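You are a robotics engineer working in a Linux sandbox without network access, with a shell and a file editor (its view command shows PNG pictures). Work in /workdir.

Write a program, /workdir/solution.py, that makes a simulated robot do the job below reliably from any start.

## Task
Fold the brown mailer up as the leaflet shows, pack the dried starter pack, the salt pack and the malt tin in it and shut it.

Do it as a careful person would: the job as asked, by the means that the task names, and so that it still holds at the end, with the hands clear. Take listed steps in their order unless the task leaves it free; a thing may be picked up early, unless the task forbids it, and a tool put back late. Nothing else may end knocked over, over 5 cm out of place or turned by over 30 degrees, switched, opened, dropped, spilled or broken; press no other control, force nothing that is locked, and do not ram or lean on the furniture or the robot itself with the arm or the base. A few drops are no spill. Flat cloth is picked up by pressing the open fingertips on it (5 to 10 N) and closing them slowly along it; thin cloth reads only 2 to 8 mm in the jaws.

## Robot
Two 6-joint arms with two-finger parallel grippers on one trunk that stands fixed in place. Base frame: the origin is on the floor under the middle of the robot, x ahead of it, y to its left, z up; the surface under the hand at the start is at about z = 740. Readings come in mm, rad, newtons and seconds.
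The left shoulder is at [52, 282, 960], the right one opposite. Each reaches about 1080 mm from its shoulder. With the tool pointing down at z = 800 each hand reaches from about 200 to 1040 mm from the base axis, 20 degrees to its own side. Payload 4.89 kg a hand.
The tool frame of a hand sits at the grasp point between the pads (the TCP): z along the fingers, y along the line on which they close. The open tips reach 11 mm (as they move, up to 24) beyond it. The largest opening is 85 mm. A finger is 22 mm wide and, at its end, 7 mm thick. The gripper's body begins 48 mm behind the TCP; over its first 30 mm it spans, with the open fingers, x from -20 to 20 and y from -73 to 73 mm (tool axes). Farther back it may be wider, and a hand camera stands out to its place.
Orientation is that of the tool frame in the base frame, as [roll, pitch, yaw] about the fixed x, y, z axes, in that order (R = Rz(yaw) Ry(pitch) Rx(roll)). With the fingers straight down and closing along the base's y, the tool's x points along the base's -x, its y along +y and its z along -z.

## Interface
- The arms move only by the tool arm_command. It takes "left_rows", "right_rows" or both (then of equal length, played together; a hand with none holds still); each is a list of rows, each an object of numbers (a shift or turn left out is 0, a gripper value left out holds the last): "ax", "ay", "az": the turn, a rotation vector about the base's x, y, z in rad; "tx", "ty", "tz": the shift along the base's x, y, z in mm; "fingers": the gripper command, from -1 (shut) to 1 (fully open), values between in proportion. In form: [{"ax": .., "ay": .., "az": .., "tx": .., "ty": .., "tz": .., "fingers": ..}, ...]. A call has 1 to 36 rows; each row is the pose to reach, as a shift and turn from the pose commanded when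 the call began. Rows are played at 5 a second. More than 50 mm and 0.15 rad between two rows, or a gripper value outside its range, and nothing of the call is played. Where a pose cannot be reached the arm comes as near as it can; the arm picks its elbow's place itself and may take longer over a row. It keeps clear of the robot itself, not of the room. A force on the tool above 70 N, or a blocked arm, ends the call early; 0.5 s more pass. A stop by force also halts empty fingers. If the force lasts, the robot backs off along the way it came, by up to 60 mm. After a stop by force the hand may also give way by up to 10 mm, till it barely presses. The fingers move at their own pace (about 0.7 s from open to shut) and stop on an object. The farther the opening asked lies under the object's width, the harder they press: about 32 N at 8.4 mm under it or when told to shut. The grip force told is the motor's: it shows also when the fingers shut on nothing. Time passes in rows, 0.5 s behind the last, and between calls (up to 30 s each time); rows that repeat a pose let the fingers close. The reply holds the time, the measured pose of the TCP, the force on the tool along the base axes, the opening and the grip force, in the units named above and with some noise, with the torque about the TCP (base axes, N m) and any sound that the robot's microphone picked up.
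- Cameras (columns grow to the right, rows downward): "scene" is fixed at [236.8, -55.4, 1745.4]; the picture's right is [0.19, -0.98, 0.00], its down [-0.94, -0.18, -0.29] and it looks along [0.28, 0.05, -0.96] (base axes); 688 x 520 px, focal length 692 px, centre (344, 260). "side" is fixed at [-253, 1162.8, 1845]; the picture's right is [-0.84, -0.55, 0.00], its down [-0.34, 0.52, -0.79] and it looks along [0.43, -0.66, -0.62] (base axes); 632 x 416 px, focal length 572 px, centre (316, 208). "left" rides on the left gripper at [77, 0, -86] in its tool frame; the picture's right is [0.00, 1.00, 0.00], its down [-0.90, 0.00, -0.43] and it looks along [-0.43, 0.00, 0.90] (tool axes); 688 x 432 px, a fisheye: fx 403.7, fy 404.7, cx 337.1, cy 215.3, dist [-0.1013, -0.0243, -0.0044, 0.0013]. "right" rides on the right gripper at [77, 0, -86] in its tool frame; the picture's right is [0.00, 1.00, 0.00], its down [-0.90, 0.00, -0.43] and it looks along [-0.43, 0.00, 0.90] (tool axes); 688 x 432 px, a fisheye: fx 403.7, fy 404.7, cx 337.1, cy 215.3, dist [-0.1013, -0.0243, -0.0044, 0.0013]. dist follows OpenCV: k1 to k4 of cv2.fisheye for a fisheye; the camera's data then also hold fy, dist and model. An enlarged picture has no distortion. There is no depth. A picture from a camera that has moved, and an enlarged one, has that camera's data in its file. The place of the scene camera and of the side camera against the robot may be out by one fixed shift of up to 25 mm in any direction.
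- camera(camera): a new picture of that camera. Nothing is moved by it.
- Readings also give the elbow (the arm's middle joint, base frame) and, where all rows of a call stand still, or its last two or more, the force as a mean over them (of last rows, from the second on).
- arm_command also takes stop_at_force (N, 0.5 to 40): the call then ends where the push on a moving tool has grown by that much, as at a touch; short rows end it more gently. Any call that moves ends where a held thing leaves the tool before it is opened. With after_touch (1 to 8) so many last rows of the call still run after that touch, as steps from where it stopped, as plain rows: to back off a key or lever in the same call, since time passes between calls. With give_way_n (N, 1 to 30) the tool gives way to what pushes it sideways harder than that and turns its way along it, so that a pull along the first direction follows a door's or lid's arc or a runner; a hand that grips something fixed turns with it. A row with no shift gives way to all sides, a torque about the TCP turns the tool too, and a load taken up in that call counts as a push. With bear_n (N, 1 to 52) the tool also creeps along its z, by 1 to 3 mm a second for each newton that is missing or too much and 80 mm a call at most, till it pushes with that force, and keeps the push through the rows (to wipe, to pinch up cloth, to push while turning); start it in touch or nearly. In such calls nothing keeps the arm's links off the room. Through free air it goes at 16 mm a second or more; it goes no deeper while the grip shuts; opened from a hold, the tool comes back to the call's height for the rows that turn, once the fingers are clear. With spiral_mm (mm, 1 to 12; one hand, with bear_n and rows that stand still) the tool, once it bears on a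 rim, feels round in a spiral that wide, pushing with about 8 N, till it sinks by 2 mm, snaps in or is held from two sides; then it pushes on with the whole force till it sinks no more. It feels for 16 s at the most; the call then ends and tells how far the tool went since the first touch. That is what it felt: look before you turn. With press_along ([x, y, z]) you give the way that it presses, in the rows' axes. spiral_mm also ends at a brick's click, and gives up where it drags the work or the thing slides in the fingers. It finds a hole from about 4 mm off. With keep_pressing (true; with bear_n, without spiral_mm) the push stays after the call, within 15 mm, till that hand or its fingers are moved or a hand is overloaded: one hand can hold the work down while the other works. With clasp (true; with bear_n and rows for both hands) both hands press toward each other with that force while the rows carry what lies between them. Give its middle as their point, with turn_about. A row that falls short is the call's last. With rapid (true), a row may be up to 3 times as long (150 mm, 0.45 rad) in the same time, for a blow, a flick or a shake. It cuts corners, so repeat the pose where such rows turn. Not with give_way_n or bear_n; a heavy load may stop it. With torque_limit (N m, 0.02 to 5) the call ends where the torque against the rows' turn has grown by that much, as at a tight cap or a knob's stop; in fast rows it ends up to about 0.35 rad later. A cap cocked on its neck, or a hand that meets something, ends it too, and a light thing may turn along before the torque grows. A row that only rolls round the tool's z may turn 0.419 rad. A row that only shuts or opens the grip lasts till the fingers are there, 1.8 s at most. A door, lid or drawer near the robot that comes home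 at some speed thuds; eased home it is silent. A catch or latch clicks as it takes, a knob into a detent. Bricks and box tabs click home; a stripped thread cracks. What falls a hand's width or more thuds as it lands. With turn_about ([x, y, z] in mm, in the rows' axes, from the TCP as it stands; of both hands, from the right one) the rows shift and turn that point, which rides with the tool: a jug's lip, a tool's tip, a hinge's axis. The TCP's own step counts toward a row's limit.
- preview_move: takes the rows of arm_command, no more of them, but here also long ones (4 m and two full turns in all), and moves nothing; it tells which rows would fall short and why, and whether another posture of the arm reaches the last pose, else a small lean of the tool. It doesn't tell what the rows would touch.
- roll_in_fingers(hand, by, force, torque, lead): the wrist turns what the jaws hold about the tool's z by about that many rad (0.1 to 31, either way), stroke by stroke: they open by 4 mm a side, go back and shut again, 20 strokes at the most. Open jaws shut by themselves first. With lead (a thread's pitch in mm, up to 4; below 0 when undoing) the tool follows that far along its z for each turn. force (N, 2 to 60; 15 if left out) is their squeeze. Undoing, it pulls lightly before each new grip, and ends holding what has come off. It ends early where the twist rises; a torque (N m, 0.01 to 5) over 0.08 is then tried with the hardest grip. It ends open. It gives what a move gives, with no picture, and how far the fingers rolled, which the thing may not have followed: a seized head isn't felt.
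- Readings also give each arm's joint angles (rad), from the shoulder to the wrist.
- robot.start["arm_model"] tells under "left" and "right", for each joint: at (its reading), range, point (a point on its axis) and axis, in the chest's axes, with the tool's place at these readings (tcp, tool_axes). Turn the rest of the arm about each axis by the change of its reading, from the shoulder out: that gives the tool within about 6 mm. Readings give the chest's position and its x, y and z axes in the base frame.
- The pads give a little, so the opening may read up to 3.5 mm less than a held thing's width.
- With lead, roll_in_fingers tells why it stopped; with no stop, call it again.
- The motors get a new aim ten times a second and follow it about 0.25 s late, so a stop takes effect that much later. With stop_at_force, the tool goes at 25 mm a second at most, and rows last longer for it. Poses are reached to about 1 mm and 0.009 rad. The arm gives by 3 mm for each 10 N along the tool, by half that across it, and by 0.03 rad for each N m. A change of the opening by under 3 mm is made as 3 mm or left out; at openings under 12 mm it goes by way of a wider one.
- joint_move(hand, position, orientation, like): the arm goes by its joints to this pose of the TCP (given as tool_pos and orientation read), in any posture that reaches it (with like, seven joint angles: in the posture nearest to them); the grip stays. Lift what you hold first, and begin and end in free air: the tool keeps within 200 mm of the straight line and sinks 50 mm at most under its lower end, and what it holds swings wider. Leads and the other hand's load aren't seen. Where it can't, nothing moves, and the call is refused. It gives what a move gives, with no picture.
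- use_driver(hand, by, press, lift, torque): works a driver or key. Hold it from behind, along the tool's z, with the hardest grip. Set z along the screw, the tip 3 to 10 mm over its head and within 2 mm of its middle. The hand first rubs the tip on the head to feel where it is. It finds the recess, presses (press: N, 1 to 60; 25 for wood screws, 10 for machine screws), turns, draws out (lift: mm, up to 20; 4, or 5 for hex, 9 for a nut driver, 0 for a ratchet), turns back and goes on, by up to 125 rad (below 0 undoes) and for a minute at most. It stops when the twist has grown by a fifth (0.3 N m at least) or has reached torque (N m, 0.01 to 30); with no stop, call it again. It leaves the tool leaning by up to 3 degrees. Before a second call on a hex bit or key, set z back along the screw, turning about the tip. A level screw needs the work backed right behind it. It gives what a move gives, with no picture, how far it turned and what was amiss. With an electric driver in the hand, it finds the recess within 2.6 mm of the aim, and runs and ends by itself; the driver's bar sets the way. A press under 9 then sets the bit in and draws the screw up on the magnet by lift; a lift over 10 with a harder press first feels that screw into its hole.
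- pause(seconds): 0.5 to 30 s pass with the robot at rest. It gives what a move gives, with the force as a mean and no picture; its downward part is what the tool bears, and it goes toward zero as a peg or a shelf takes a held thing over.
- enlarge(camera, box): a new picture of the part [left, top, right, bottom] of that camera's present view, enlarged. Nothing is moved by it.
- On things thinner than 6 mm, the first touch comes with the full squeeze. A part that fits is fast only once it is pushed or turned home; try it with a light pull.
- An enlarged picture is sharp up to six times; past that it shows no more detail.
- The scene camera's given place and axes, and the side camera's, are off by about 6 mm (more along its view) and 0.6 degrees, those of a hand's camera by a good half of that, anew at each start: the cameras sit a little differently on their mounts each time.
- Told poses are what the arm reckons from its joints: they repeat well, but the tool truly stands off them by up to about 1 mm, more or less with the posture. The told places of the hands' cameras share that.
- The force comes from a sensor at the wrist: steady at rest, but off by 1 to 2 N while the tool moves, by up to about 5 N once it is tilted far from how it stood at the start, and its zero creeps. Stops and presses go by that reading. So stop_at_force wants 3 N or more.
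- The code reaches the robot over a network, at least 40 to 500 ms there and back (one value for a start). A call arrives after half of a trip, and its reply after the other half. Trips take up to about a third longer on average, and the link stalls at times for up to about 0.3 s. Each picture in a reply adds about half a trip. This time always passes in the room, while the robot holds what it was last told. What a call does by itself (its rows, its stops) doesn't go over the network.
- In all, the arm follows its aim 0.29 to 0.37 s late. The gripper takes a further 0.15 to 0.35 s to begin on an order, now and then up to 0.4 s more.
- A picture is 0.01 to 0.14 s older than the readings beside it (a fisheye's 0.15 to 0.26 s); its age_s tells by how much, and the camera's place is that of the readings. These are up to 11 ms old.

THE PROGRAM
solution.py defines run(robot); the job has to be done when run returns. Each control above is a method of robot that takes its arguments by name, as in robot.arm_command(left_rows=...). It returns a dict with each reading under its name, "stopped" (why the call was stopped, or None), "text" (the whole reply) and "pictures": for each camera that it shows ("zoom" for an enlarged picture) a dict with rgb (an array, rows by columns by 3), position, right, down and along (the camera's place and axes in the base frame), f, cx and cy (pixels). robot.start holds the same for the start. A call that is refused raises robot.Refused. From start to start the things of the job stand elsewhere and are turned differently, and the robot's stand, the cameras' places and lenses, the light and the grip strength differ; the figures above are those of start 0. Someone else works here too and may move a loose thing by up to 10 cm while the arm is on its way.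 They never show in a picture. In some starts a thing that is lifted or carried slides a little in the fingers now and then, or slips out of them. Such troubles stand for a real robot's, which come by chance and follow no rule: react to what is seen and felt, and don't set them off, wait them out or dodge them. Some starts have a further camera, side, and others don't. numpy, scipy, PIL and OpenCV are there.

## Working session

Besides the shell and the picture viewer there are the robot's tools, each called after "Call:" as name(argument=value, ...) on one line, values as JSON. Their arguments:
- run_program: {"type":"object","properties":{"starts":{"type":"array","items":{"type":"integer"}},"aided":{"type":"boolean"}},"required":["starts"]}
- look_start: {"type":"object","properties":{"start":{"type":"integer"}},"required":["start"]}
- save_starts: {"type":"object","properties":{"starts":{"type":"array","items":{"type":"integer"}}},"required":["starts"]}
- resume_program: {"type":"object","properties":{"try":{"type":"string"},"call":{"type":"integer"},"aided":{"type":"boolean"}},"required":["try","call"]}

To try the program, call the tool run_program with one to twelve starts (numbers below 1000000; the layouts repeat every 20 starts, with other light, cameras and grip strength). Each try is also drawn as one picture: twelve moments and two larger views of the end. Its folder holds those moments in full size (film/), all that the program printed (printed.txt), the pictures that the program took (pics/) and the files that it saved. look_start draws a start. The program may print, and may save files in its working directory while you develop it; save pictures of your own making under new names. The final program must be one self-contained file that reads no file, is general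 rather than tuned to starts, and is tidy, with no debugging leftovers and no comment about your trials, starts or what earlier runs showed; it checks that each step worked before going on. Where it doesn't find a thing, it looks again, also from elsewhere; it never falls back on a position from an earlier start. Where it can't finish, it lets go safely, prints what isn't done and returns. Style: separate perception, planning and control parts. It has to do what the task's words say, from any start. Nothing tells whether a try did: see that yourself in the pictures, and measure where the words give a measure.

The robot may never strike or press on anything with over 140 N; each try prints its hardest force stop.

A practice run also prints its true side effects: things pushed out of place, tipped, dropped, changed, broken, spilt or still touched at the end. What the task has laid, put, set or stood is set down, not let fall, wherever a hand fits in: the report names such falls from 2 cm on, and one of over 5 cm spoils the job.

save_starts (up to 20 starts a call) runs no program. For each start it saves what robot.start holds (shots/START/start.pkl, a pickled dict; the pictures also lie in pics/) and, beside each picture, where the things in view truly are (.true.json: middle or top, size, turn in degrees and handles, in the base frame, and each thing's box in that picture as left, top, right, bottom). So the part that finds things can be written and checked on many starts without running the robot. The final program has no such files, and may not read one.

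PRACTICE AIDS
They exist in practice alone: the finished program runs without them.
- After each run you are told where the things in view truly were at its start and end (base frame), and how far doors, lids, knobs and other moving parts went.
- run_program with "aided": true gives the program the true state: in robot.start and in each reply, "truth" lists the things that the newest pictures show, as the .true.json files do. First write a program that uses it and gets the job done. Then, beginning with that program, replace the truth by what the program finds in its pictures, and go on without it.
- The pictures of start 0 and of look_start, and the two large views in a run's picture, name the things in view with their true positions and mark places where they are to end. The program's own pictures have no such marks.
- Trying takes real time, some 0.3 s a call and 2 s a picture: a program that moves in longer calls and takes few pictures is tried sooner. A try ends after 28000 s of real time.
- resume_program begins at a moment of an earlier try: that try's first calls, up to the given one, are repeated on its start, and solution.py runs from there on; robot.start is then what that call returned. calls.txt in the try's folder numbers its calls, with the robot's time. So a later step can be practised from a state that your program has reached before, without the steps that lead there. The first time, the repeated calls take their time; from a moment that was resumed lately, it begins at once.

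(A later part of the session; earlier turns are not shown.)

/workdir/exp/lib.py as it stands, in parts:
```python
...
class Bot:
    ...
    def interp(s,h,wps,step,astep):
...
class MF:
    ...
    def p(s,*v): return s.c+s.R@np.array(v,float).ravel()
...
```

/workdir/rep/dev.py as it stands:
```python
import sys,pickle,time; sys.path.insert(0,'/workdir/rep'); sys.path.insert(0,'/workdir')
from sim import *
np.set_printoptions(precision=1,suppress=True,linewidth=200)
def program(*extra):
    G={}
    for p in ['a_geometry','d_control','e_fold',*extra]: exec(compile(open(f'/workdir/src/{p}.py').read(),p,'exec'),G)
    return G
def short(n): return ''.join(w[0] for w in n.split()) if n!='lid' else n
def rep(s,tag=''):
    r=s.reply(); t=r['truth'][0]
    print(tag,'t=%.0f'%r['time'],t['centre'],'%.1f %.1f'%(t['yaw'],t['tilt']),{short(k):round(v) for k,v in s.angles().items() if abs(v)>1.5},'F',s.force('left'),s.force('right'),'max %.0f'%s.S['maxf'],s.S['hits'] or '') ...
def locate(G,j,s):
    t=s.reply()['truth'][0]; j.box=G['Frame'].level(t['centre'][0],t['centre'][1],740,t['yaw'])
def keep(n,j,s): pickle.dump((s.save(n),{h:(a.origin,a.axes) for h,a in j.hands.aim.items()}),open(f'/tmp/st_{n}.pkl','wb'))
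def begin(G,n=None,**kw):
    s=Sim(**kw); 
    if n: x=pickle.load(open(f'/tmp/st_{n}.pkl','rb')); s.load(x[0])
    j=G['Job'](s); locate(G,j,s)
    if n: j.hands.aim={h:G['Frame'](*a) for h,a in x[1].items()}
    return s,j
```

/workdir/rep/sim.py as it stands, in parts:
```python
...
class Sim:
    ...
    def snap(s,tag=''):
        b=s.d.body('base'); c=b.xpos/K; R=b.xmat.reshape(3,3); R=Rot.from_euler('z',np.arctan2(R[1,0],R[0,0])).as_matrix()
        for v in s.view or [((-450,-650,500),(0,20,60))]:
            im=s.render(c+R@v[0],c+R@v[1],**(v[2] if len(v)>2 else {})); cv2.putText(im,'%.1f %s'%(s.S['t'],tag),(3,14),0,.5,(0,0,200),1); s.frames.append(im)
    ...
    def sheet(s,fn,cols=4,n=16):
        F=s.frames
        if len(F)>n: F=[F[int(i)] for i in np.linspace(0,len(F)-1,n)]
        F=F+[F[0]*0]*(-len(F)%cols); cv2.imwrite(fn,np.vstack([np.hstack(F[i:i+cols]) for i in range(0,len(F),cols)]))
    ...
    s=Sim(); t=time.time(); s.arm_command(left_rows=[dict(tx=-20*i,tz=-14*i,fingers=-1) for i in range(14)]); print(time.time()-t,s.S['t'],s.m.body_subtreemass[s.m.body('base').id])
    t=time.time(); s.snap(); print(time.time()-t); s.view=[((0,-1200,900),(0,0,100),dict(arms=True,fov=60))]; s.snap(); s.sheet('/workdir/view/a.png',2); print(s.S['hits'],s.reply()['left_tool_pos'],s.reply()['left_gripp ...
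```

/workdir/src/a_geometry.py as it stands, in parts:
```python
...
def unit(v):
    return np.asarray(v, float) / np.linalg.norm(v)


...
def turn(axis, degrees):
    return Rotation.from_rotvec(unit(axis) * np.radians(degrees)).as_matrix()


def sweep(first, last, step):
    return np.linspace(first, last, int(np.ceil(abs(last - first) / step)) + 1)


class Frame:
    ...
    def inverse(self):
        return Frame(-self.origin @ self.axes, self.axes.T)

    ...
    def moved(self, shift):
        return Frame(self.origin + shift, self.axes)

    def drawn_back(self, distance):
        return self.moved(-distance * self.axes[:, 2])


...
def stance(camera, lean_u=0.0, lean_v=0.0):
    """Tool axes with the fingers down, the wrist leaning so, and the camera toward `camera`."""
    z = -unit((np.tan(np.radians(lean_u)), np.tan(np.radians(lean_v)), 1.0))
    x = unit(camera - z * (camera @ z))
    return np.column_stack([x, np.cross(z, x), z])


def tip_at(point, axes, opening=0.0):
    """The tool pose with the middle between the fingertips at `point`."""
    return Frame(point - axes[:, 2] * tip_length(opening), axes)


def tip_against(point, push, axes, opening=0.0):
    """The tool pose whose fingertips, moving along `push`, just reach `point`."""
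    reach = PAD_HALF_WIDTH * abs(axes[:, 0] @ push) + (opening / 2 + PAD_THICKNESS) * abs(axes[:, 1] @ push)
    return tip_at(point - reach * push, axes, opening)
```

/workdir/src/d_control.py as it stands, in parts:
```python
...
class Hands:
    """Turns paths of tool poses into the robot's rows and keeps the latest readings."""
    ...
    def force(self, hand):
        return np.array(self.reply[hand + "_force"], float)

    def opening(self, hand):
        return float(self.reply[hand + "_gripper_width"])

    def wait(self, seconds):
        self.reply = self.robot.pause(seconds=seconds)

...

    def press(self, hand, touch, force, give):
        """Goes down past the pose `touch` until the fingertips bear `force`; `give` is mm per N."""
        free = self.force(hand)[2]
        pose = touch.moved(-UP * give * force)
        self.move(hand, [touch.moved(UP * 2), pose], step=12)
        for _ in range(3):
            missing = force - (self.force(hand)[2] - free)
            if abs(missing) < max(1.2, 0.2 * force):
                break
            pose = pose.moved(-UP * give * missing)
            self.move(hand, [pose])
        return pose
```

```bash
cd /workdir; python3 - <<'EOF'
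t=open('src/d_control.py').read()
t=t[:t.index('    def press(')]+'''    def press(self, hand, touch, force):
        """Goes down past the pose `touch`, where the hand meets something, until it bears `force`."""
        along = touch.axes[:, 2]
        give = -0.18 * UP - 0.13 * along * along[2]  # mm for each N; the arm is softer along the tool
        free = self.force(hand)[2]
        pose = touch.moved(give * force)
        self.move(hand, [touch.moved(UP * 2), pose], step=12)
        for _ in range(3):
            missing = force - (self.force(hand)[2] - free)
            if abs(missing) < max(1.2, 0.2 * force):
                break
            pose = pose.moved(give * missing)
            self.move(hand, [pose])
        return pose

    def grip(self, hand, opening):
        self.move(hand, [(self.aim[hand], opening)] * 4)
        return self.opening(hand)
'''
open('src/d_control.py','w').write(t)
EOF
cat > src/e_fold.py <<'EOF'

CARD = 3.0
HALF_DEPTH, HALF_LENGTH, EAR_HINGE, WING_HINGE, WALL, LID = 51.6, 93.4, 90.0, 82.0, 61.0, 99.6
SIDE_REACH = 126.9


def panel_point(hinge, out, angle, radius):
    """A point on the outer face of a panel that has swung up by `angle`."""
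    return (hinge + UP * CARD / 2 + radius * (out * cos(angle) + UP * sin(angle))
            + CARD / 2 * (out * sin(angle) - UP * cos(angle)))


def panel_path(hinge, out, axes, angles, radii):
    """Tool poses that keep the shut fingertips' near edge on a panel's outer face as it swings up."""
    near_edge = PAD_HALF_WIDTH * unit(axes[:, 0] * (axes[:, 0] @ out))
    return [tip_at(panel_point(hinge, out, a, r) + near_edge, axes)
            for a, r in zip(angles, np.broadcast_to(radii, len(angles)))]


def finger_at(point, toward, axes, opening, behind=0.0):
    """The tool pose with the tip of the finger on the side `toward` at `point`, `behind` its pad's face."""
    across = unit(axes[:, 1] * (axes[:, 1] @ toward))
    return tip_at(point - across * (opening / 2 + behind), axes, opening)


class Job:
    def __init__(self, robot):
        self.hands = Hands(robot)
        self.box = None

    # --- moves in the mailer's frame ---
    def placed(self, path):
        return [(self.box * p[0], p[1]) if isinstance(p, tuple) else self.box * p for p in path]

    def move(self, hand, path, step=48.0):
        self.hands.move(hand, self.placed(path), step)

    def travel(self, hand, path, step=48.0):
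        self.hands.travel(hand, self.placed(path), step)

    def here(self, hand):
        return self.box.inverse() * self.hands.aim[hand]

    def park(self, hand, before=()):
        s = SIDE[hand]
        self.travel(hand, [*before, tip_at(vec(s * 230, -30, 170), stance(unit(s * U - V), s * 25))])

    # --- holding ---
    def hold_down(self, hand, point, axes, opening=0, force=28):
        touch = tip_against(point, -UP, axes, opening)
        self.travel(hand, [(touch.moved(UP * 70).drawn_back(30), opening), touch.moved(UP * 10)])
        self.hands.press(hand, self.box * touch, force)

    def hold_wall(self, hand, point, axes, force):
        pinch = tip_at(point, axes, CARD)
        self.travel(hand, [(pinch.drawn_back(100), 36), pinch])
        self.hands.grip(hand, 0)
        self.hands.press(hand, self.hands.aim[hand], force)

    def hold_front(self, hand, force=14):
        s = SIDE[hand]
        self.hold_wall(hand, vec(s * 38, -HALF_DEPTH, 30), stance(s * U, s * 20), force)

    def hold_end(self, hand):
        s = SIDE[hand]
        self.hold_wall(hand, vec(s * 90, -16, 30), stance(-V, 0, -24), 10)

    def let_go(self, hand):
        eased = self.box.inverse() * self.hands.pose(hand)
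        if 1 < self.hands.opening(hand) < 20:
            self.move(hand, [eased] + [(eased, 30)] * 3)
        self.park(hand, [eased.moved(UP * 8), eased.moved(UP * 20).drawn_back(90)])

    def bite(self, hand, hinge, out, reach, axes, squeeze):
        """Sets the fingertips on the table beside a flat panel's edge and against it."""
        beside, against = panel_path(hinge, out, axes, (0, 0), (reach + 5, reach - squeeze))
        self.travel(hand, [(beside.moved(UP * 110), 0), beside.moved(UP * 10)])
        down = self.hands.press(hand, self.box * beside, 3.0)
        sunk = down.origin[2] - (self.box * beside).origin[2]
        self.move(hand, [against.moved(UP * sunk)] * 2, step=4)

    # --- step 2 ---
    def break_back_crease(self, squeeze=(4, 7, 14), top=62):
        self.hold_down("left", vec(10, 86, CARD), stance(V - 1.3 * U, -24, 20))
        hinge, axes, reach = vec(35, HALF_DEPTH, 0), stance(-V, 0, 3), 2 * HALF_DEPTH + WALL
        self.bite("right", hinge, -V, reach, axes, squeeze[0])
        angles = np.r_[sweep(1.5, 18, 2), sweep(22, top, 5)]
        self.move("right", panel_path(hinge, -V, axes, angles, reach - np.interp(angles, (0, 20, 62), squeeze)))
        down = panel_path(hinge, -V, axes, (50, 38, 24), (reach - 8, reach, reach + 16))
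        self.travel("right", down + [down[-1].moved(vec(30, -10, 70))])

    def front_wall(self, top=142, dwell=20):
        hinge, axes = vec(35, -HALF_DEPTH, 0), stance(-V, 0, 3)
        self.bite("right", hinge, -V, WALL, axes, 5)
        angles = np.r_[sweep(3, 30, 4), sweep(38, top, 9)]
        self.move("right", panel_path(hinge, -V, axes, angles, np.interp(angles, (0, 40, 90), (56, 54, 50))))
        self.hands.wait(dwell)
        back = panel_path(hinge, -V, axes, sweep(top, 60, 15), 50)
        self.park("right", back + [back[-1].moved(vec(0, -20, 80))])

    def back_wall(self, top=142, dwell=20):
        hinge = vec(10, HALF_DEPTH, 0)
        low, axes = stance(-V, 0, 10), stance(-V, 0, 24)
        start = panel_path(hinge, V, low, [17], 228)[0]
        self.travel("left", [(start.moved(vec(-60, -20, 130)), 0), start.moved(UP * 90), start])
        angles, radii = zip((24, 205), (36, 195), (48, 190), (60, 188), (72, 186), (84, 185), (96, 184), (104, 165),
                            (108, 125), (110, 85), (114, 52), (122, 52), (132, 52), (top, 52))
        self.move("left", panel_path(hinge, V, axes, angles, radii), step=30)
        self.hands.wait(dwell)
        back = panel_path(hinge, V, axes, sweep(top, 60, 15), 52)
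        self.park("left", back + [back[-1].moved(vec(-150, 30, 60)), back[-1].moved(vec(-240, 20, 110))])

    # --- steps 3 and 6 ---
    def fold_in(self, hand, hinge, end, radius, lean, lean_back, top, dwell):
        """Swings an ear or wing round its upright crease; `end` is 1 at the back and -1 at the front."""
        s = SIDE[hand]

        def pose(a):
            along, push = vec(s * cos(a), -end * sin(a), 0), vec(-s * sin(a), -end * cos(a), 0)
            axes = turn(UP, s * end * np.interp(a, (0, 50, 120), (8, 0, -lean_back))) @ stance(-V, s * lean)
            return tip_against(hinge + radius * along - push * CARD / 2, push, axes)

        start = pose(-28)
        self.travel(hand, [(start.drawn_back(90), 0), start])
        self.move(hand, [pose(a) for a in sweep(-15, top, 14)])
        self.hands.wait(dwell)
        self.travel(hand, [pose(a) for a in sweep(top, 55, 22)] + [pose(55).drawn_back(80)])

    def ear(self, hand, end, top=160, dwell=3):
        hinge = vec(SIDE[hand] * EAR_HINGE, end * (HALF_DEPTH + 1), 14)
        self.fold_in(hand, hinge, end, 37, 44, 18 if end > 0 else 11, top, dwell)

    def wing(self, hand, top=165, dwell=3):
        self.fold_in(hand, vec(SIDE[hand] * WING_HINGE, HALF_DEPTH + 2, 104), 1, 39, 62, 18, top, dwell)

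    # --- steps 4 and 5 ---
    def prise_side(self, hand, squeeze=(3, 6, 13), top=36):
        s = SIDE[hand]
        hinge, out, axes = vec(s * HALF_LENGTH, -27, 0), s * U, stance(s * U, -s * 2.5)
        self.bite(hand, hinge, out, SIDE_REACH, axes, squeeze[0])
        angles = sweep(1.5, top, 2.5)
        path = panel_path(hinge, out, axes, angles, SIDE_REACH - np.interp(angles, (0, 18, 36), squeeze))
        self.move(hand, path)
        self.travel(hand, [path[-1].moved(vec(s * 30, 0, -25)), path[-1].moved(vec(s * 65, 0, -25))])

    def raise_side(self, hand, gap=44.0):
        """Slides the lower finger under the prised edge and carries the wall upright."""
        s = SIDE[hand]
        hinge, out = vec(s * HALF_LENGTH, -22, 0), s * U
        axes = lambda a: stance(-V, s * np.interp(a, (20, 90), (50, 20)), np.interp(a, (30, 70), (0, -8)))
        low = lambda r: finger_at(hinge + out * r + UP * 8, out, axes(0), gap)
        self.travel(hand, [(low(SIDE_REACH + 12).moved(UP * 30), gap), low(SIDE_REACH + 12)])
        path = [low(SIDE_REACH - 16)] + [finger_at(panel_point(hinge, out, a, r), out, axes(a), gap) for a, r in
                                         zip(sweep(10, 100, 9), np.linspace(108, 100, 11))]
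        self.move(hand, path + path[-1:], step=14)
        back = [finger_at(panel_point(hinge, out, a, r), out, axes(a), gap) for a, r in ((75, 105), (55, 112), (45, 150))]
        self.travel(hand, back)

    def roll(self, hand, gap=39.0):
        s = SIDE[hand]

        def pose(outer, top, r):
            """The inner fingertip on the inner wall, r from its crease."""
            way = lambda a: vec(s * cos(a), 0, sin(a))
            axes = stance(-V, s * np.interp(outer + top, (90, 160), (28, 0)), -10)
            touch = (vec(s * HALF_LENGTH, -4, CARD / 2) + WALL * way(outer) + (7 + r) * way(outer + top)
                     + (CARD / 2 + 3.3) * way(outer + top - 90))
            return finger_at(touch + 3.3 * axes[:, 2], -s * U, axes, gap, 3.3)

        start = pose(34, 0, 42)
        self.travel(hand, [(start.moved(vec(s * 40, 0, 50)), gap), start.moved(vec(s * 30, 0, 0))])
        path = [pose(a, 0, 40) for a in sweep(44, 90, 10)] + [pose(90, a, np.interp(a, (0, 90), (40, 32))) for a in sweep(12, 90, 13)]
        axes = path[-1].axes
        middle = HALF_LENGTH + CARD / 2 + 2 - gap / 2
        path += [tip_at(vec(s * middle, -4, z), axes, gap) for z in sweep(58, 22, 7)]
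        self.move(hand, path)
        shut = tip_at(vec(s * 90, -4, 20), axes, 10)
        self.move(hand, [(shut, 0)] * 6, step=6)

    # --- steps 6 and 7 ---
    def tuck_flap(self, top=108, gap=9.0):
        crease = vec(-62, HALF_DEPTH + 2, CARD / 2 + WALL + LID)

        def pose(a):
            axes = turn(U, a) @ np.column_stack([UP, -V, U])
            return tip_at(crease + turn(U, a) @ vec(0, 0, 33), axes, gap)

        self.travel("left", [(pose(0).drawn_back(110), 40), pose(0)])
        self.hands.grip("left", gap)
        self.move("left", [pose(a) for a in sweep(0, top, 8)] + [pose(top)] + [pose(a) for a in sweep(top, 48, 8)])
        self.hands.grip("left", 34)
        self.travel("left", [pose(48).drawn_back(110)])

    def shut_lid(self, bend=113, gap=44.0):
        hinge = vec(10, HALF_DEPTH, CARD / 2 + WALL)

        def pose(lid, flap):
            """The front finger's tip on the flap while the rear finger's lies on the lid."""
            lid_axes, flap_axes = turn(U, lid), turn(U, lid + flap)
            crease = hinge + lid_axes @ vec(0, 0, LID)
            on_flap = crease + flap_axes @ vec(0, CARD / 2, 32)
            inward, down = lid_axes @ V, lid_axes @ -UP
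            depth = CARD / 2 - (on_flap - crease) @ inward
            on_lid = on_flap + inward * depth + down * np.sqrt(gap ** 2 - depth ** 2)
            across = unit(on_lid - on_flap)
            return tip_at((on_lid + on_flap) / 2, np.column_stack([U, -across, np.cross(U, -across)]), gap)

        first = pose(22, bend)
        axes = stance(U)
        start = finger_at(hinge + vec(0, -27, 145), -V, axes, gap)
        self.travel("right", [(start.moved(vec(120, 0, 30)), gap), start.moved(UP * 30)])
        path = [start, start.moved(vec(0, -4, -30)), start.moved(vec(0, -18, -50)), pose(32, bend - 6)]
        path += [pose(a, bend) for a in sweep(38, 56, 6)] + [pose(a, bend - 0.25 * (a - 56)) for a in sweep(58, 66, 2)]
        self.move("right", path, step=16)
        axes = path[-1].axes
        rear = lambda v, z: finger_at(vec(hinge[0], v, z), V, axes, gap)
        self.move("right", [rear(-14, 88), rear(-18, 80), rear(-18, 66)], step=8)
        self.hands.press("right", self.box * rear(-18, 61), 6)
EOF
cat > /tmp/t1.py <<'EOF'
from dev import *
G=program(); globals().update({k:G[k] for k in('V','U','UP','vec','stance','sweep','panel_path')})
s,j=begin(G); s.view=[((-550,-450,380),(0,20,70),dict(fov=42,W=380,Hh=290))]
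def st(n): rep(s,n); locate(G,j,s); keep(n,j,s); s.snap(n)
j.park('right'); j.break_back_crease(); st('break')
j.let_go('left'); j.hold_down('left',vec(10,20,3),stance(V-1.3*U,-24,20)); st('rock')
j.front_wall(); st('front')
j.hold_down('right',vec(178,0,3),stance(U,22),70,24); j.let_go('left'); st('h')
j.back_wall(); st('back')
j.let_go('right'); j.hold_front('right'); st('h')
j.ear('left',1); j.ear('left',-1); j.park('left'); st('lears')
j.let_go('right'); j.hold_front('left'); st('h')
j.ear('right',1); j.ear('right',-1); st('ears')
j.prise_side('right'); st('prise'); j.raise_side('right'); j.park('right'); st('rside')
j.let_go('left'); j.hold_front('right'); st('h')
j.prise_side('left'); st('prise'); j.raise_side('left'); st('sides')
j.roll('left'); st('lroll')
s.sheet('/workdir/view/a.png',4,16)
EOF
./r /tmp/t1.py
```

```text
break t=19 [441.9 279.6 748.7] -89.7 7.9 {'fw': 17, 'bw': 8} F [ 0.8  0.1 27. ] [-0. -0.  0.] max 27 
rock t=27 [434.2 279.4 741.4] -89.6 0.1 {'fw': 17, 'bw': 9} F [-0.7  0.2 26.8] [-0.  0.  0.] max 27 
front t=60 [437.8 279.8 741.4] -89.0 0.1 {'fw': 80, 'bw': 9} F [ 0.3  0.2 26.8] [-0. -0.  0.] max 27 {('hands', 'left box', 'right box', 10): 56.3}
h t=67 [437.7 279.8 741.5] -89.0 0.0 {'fw': 80, 'bw': 9} F [-0.  0. -0.] [ 0.  -0.  22.8] max 27 
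back t=101 [437.5 279.3 741.5] -88.9 0.0 {'fw': 80, 'bw': 9} F [-0.  0.  0.] [ 0.  -0.  22.8] max 23 
h t=111 [437.4 282.3 744.6] -88.9 2.0 {'fw': 88, 'bw': 9} F [0. 0. 0.] [-0.3  0.1  0.3] max 23 {('right spr', 'front wall'): 109.0}
lears t=135 [437.3 282.5 753.9] -88.8 5.5 {'fw': 90, 'bw': 9, 'lfe': 19, 'row': 2, 'rwt': 3} F [ 0. -0.  0.] [0.2 0.  2.4] max 57 {('right spr', 'front wall'): 112.8, ('left spr', 'left front ear'): 125.5, ('left spr', 'front wall'): 126.8}
h t=147 [437.8 277.7 744.7] -88.3 2.2 {'fw': 89, 'bw': 9, 'lbe': 2, 'lfe': 19} F [-0.  -0.1  0.3] [-0. -0.  0.] max 2 {('left spr', 'front wall'): 144.2}
ears t=168 [437.  271.4 751.3] -88.9 4.2 {'fw': 89, 'bw': 9, 'lfe': 19, 'low': 2, 'rfe': 15} F [ 0.1 -0.   0.5] [-0.  0.  0.] max 28 {('left spr', 'front wall'): 147.1, ('right spr', 'right front ear'): 160.7, ('right spr', 'front wall'): 162.0}
prise t=179 [437.5 269.4 755.7] -89.0 6.1 {'fw': 90, 'bw': 9, 'lfe': 18, 'low': 2, 'lwt': 3, 'rfe': 15, 'rwt': 22} F [ 0.3 -0.1  2.8] [0. 0. 0.] max 14 
rside t=192 [437.7 267.6 756.1] -88.8 6.3 {'fw': 90, 'bw': 9, 'lfe': 18, 'low': 2, 'lwt': 3, 'rfe': 15, 'rwt': 51} F [0.3 0.1 2.4] [0. 0. 0.] max 7 
h t=204 [438.2 272.8 744.6] -89.3 2.0 {'fw': 89, 'bw': 9, 'lfe': 19, 'rfe': 15, 'rwt': 51} F [0. 0. 0.] [0.  0.3 0.3] max 2 {('right spr', 'front wall'): 202.8}
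prise t=214 [437.7 275.1 754.3] -88.8 5.6 {'fw': 90, 'bw': 9, 'lfe': 19, 'lwt': 24, 'rfe': 14, 'row': 2, 'rwt': 51} F [-0. -0.  0.] [ 0.4 -0.   1.8] max 16 
sides t=224 [437.7 274.2 754.8] -88.8 5.8 {'fw': 90, 'bw': 9, 'lfe': 19, 'lwt': 49, 'rfe': 14, 'row': 2, 'rwt': 51} F [-0.  0.  0.] [ 0.1 -0.   2.4] max 6 
lroll t=233 [437.6 272.4 750.4] -88.8 4.1 {'fw': 88, 'bw': 9, 'lfe': 19, 'lwt': 55, 'liw': 15, 'rbe': 2, 'rfe': 14, 'row': 2, 'rwt': 51} F [-0.4 -0.1  1.1] [ 0.7  0.1 -0.1] max 40 
```

View /workdir/view/a.png

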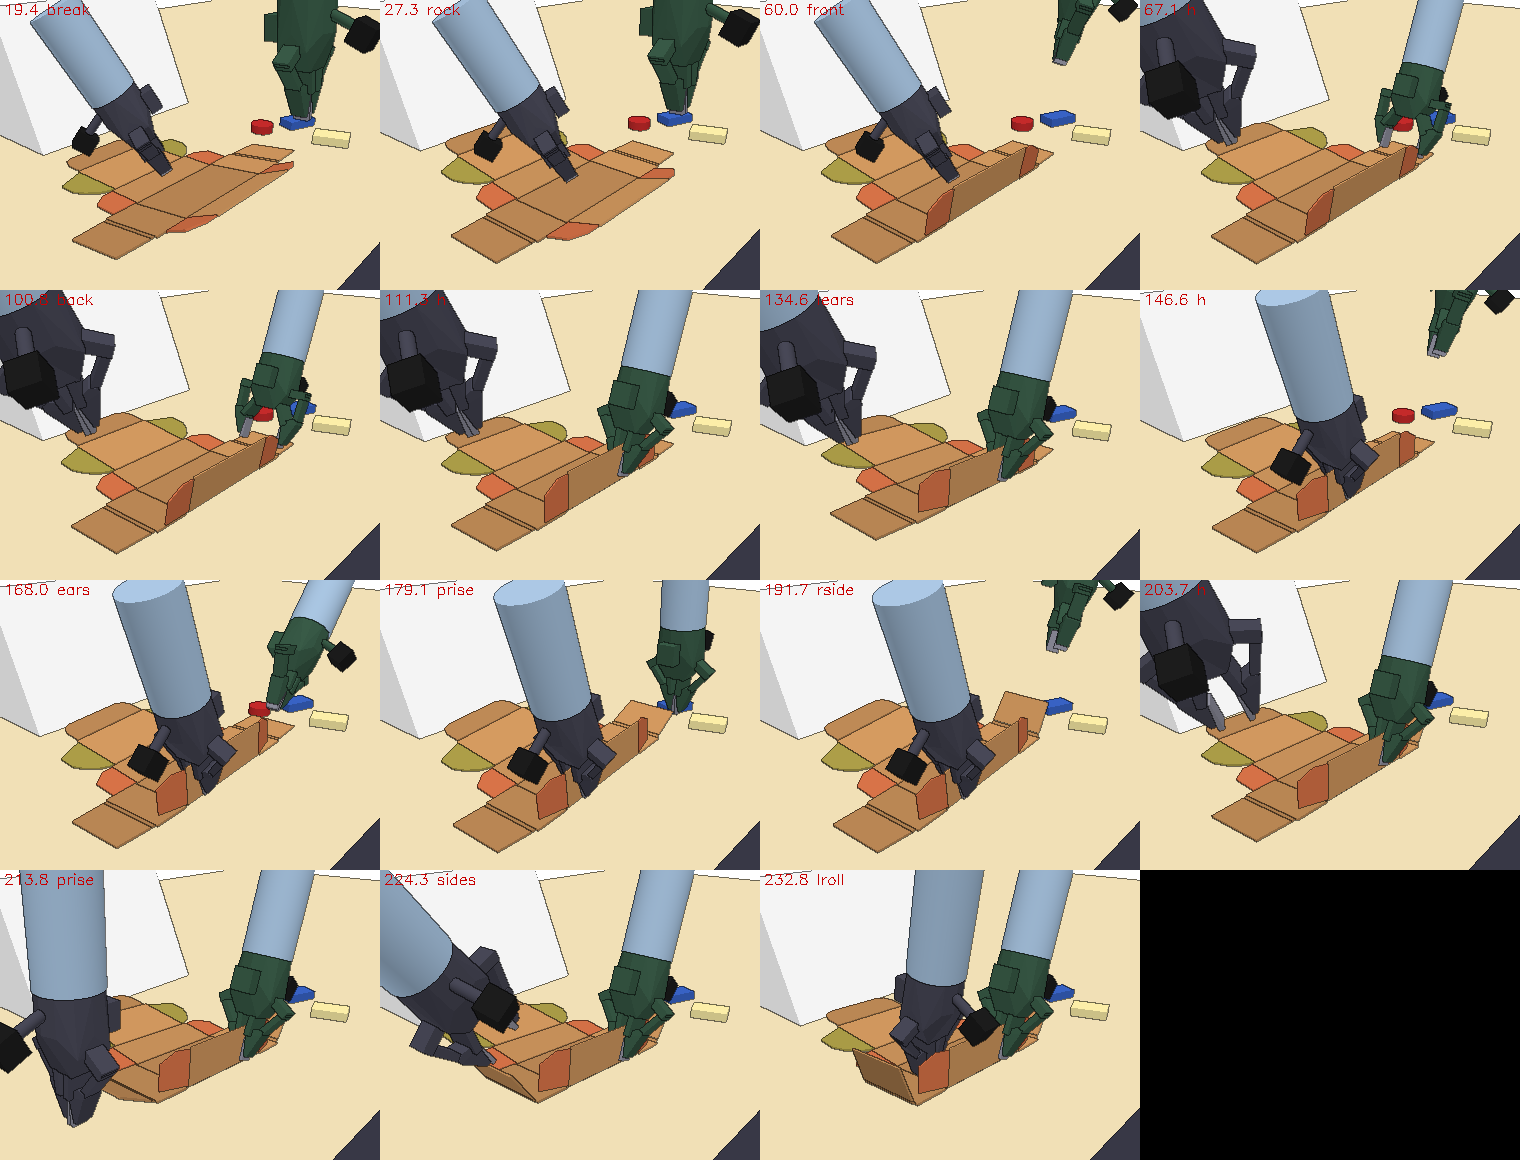

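```bash
cd /workdir; ls; ls src rep exp runs; wc -l src/* rep/*.py
```

```text
build.py
exp
g1.py
geo.py
last.sh
pics
r
rect.py
rep
runs
sheet.py
shots
solution.py
src
start0
view
exp:
e1.py
e2.py
e3.py
lib.py

rep:
arm.py
clear.py
dev.py
sim.py

runs:
002_start1
003_start15
004_start15
005_start15
007_start115
007_start15
007_start35
007_start55
007_start75
007_start95
008_start15
008_start35
008_start55
009_start15
009_start35
010_start15

src:
a_geometry.py
d_control.py
e_fold.py
  103 src/a_geometry.py
   93 src/d_control.py
  218 src/e_fold.py
   44 rep/arm.py
   43 rep/clear.py
   20 rep/dev.py
  223 rep/sim.py
  744 total
```

```bash
cd /workdir; cat src/a_geometry.py src/d_control.py
```

```text
import numpy as np
import cv2
from scipy.optimize import least_squares
from scipy.spatial.transform import Rotation

# ======================================================================================
# Geometry: small helpers, the gripper and the mailer (mm and degrees throughout)
# ======================================================================================

U, V, UP = np.eye(3)
SIDE = {"left": -1, "right": 1}
OTHER = {"left": "right", "right": "left"}


class Trouble(Exception):
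    """A step could not be done."""


def vec(*values):
    return np.array(values, float)


def unit(v):
    return np.asarray(v, float) / np.linalg.norm(v)


def sin(degrees):
    return np.sin(np.radians(degrees))


def cos(degrees):
    return np.cos(np.radians(degrees))


def wrap(degrees, period=360.0):
    return (degrees + period / 2) % period - period / 2


def turn(axis, degrees):
    return Rotation.from_rotvec(unit(axis) * np.radians(degrees)).as_matrix()


def sweep(first, last, step):
    return np.linspace(first, last, int(np.ceil(abs(last - first) / step)) + 1)


class Frame:
    """A place and an orientation."""

    def __init__(self, origin, axes):
        self.origin, self.axes = np.asarray(origin, float), np.asarray(axes, float)

    @classmethod
    def level(cls, x, y, z, yaw):
        return cls((x, y, z), turn(UP, yaw))

    @property
    def yaw(self):
        return np.degrees(np.arctan2(self.axes[1, 0], self.axes[0, 0]))

    def __mul__(self, other):
        return Frame(self.world(other.origin), self.axes @ other.axes)

    def inverse(self):
        return Frame(-self.origin @ self.axes, self.axes.T)

    def world(self, points):
        return np.asarray(points) @ self.axes.T + self.origin

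    def local(self, points):
        return (np.asarray(points) - self.origin) @ self.axes

    def moved(self, shift):
        return Frame(self.origin + shift, self.axes)

    def drawn_back(self, distance):
        return self.moved(-distance * self.axes[:, 2])


PAD_HALF_WIDTH, PAD_THICKNESS = 11.0, 6.7


def tip_length(opening):
    """How far the fingertips reach beyond the TCP at this opening."""
    return np.sqrt(57.5 ** 2 - (opening / 2 - 5.5) ** 2) - 33.0


def stance(camera, lean_u=0.0, lean_v=0.0):
    """Tool axes with the fingers down, the wrist leaning so, and the camera toward `camera`."""
    z = -unit((np.tan(np.radians(lean_u)), np.tan(np.radians(lean_v)), 1.0))
    x = unit(camera - z * (camera @ z))
    return np.column_stack([x, np.cross(z, x), z])


def tip_at(point, axes, opening=0.0):
    """The tool pose with the middle between the fingertips at `point`."""
    return Frame(point - axes[:, 2] * tip_length(opening), axes)


def tip_against(point, push, axes, opening=0.0):
    """The tool pose whose fingertips, moving along `push`, just reach `point`."""
    reach = PAD_HALF_WIDTH * abs(axes[:, 0] @ push) + (opening / 2 + PAD_THICKNESS) * abs(axes[:, 1] @ push)
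    return tip_at(point - reach * push, axes, opening)

# ======================================================================================
# Control: moving the two hands
# ======================================================================================

class Hands:
    """Turns paths of tool poses into the robot's rows and keeps the latest readings."""

    def __init__(self, robot):
        self.robot, self.reply = robot, robot.start
        self.aim = {hand: self.pose(hand) for hand in SIDE}

    def pose(self, hand):
        axes = Rotation.from_euler("xyz", self.reply[hand + "_orientation"]).as_matrix()
        return Frame(self.reply[hand + "_tool_pos"], axes)

    def force(self, hand):
        return np.array(self.reply[hand + "_force"], float)

    def opening(self, hand):
        return float(self.reply[hand + "_gripper_width"])

    def wait(self, seconds):
        self.reply = self.robot.pause(seconds=seconds)

    def _steps(self, hand, path, step):
        """Cuts a path of poses, or (pose, opening) pairs, into steps that one row can make."""
        here, steps = self.aim[hand], []
        for stop in path:
            there, opening = stop if isinstance(stop, tuple) else (stop, None)
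            shift = there.origin - here.origin
            spin = Rotation.from_matrix(there.axes @ here.axes.T).as_rotvec()
            count = max(1, int(np.ceil(max(np.linalg.norm(shift) / step, np.linalg.norm(spin) / 0.145) - 1e-6)))
            for part in np.arange(1, count + 1) / count:
                axes = Rotation.from_rotvec(spin * part).as_matrix() @ here.axes
                steps.append((Frame(here.origin + shift * part, axes), opening))
            here = there
        return steps

    def _row(self, hand, pose, opening):
        start = self.aim[hand]
        spin = Rotation.from_matrix(pose.axes @ start.axes.T).as_rotvec()
        row = dict(zip(("tx", "ty", "tz", "ax", "ay", "az"), map(float, np.r_[pose.origin - start.origin, spin])))
        if opening is not None:
            row["fingers"] = float(np.clip(opening / 42.5 - 1, -1, 1))
        return row

    def play(self, paths, step=48.0, **options):
        """Moves the hands along their paths together; returns why it stopped early, or None."""
        steps = {hand: self._steps(hand, path, step) for hand, path in paths.items()}
        count = max(map(len, steps.values()))
        for first in range(0, count, 36):
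            part = {hand: [each[min(i, len(each) - 1)] for i in range(first, min(first + 36, count))]
                    for hand, each in steps.items()}
            rows = {hand + "_rows": [self._row(hand, *each) for each in part[hand]] for hand in part}
            self.reply = self.robot.arm_command(**rows, **options)
            if self.reply["stopped"]:
                self.aim = {hand: self.pose(hand) for hand in SIDE}
                return self.reply["stopped"]
            self.aim.update({hand: part[hand][-1][0] for hand in part})
        return None

    def move(self, hand, path, step=48.0):
        stopped = self.play({hand: path}, step)
        if stopped:
            raise Trouble(f"the {hand} hand was stopped: {stopped}")

    def travel(self, hand, path, step=48.0):
        """A move that ends in free air, where the reading of the pose can be taken as the aim."""
        self.move(hand, path, step)
        miss = np.linalg.norm(self.pose(hand).origin - self.aim[hand].origin)
        self.aim[hand] = self.pose(hand)
        if miss > 8:
            raise Trouble(f"the {hand} hand fell {miss:.0f} mm short")

    def press(self, hand, touch, force):
        """Goes down past the pose `touch`, where the hand meets something, until it bears `force`."""
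        along = touch.axes[:, 2]
        give = -0.18 * UP - 0.13 * along * along[2]  # mm for each N; the arm is softer along the tool
        free = self.force(hand)[2]
        pose = touch.moved(give * force)
        self.move(hand, [touch.moved(UP * 2), pose], step=12)
        for _ in range(3):
            missing = force - (self.force(hand)[2] - free)
            if abs(missing) < max(1.2, 0.2 * force):
                break
            pose = pose.moved(give * missing)
            self.move(hand, [pose])
        return pose

    def grip(self, hand, opening):
        self.move(hand, [(self.aim[hand], opening)] * 4)
        return self.opening(hand)
```

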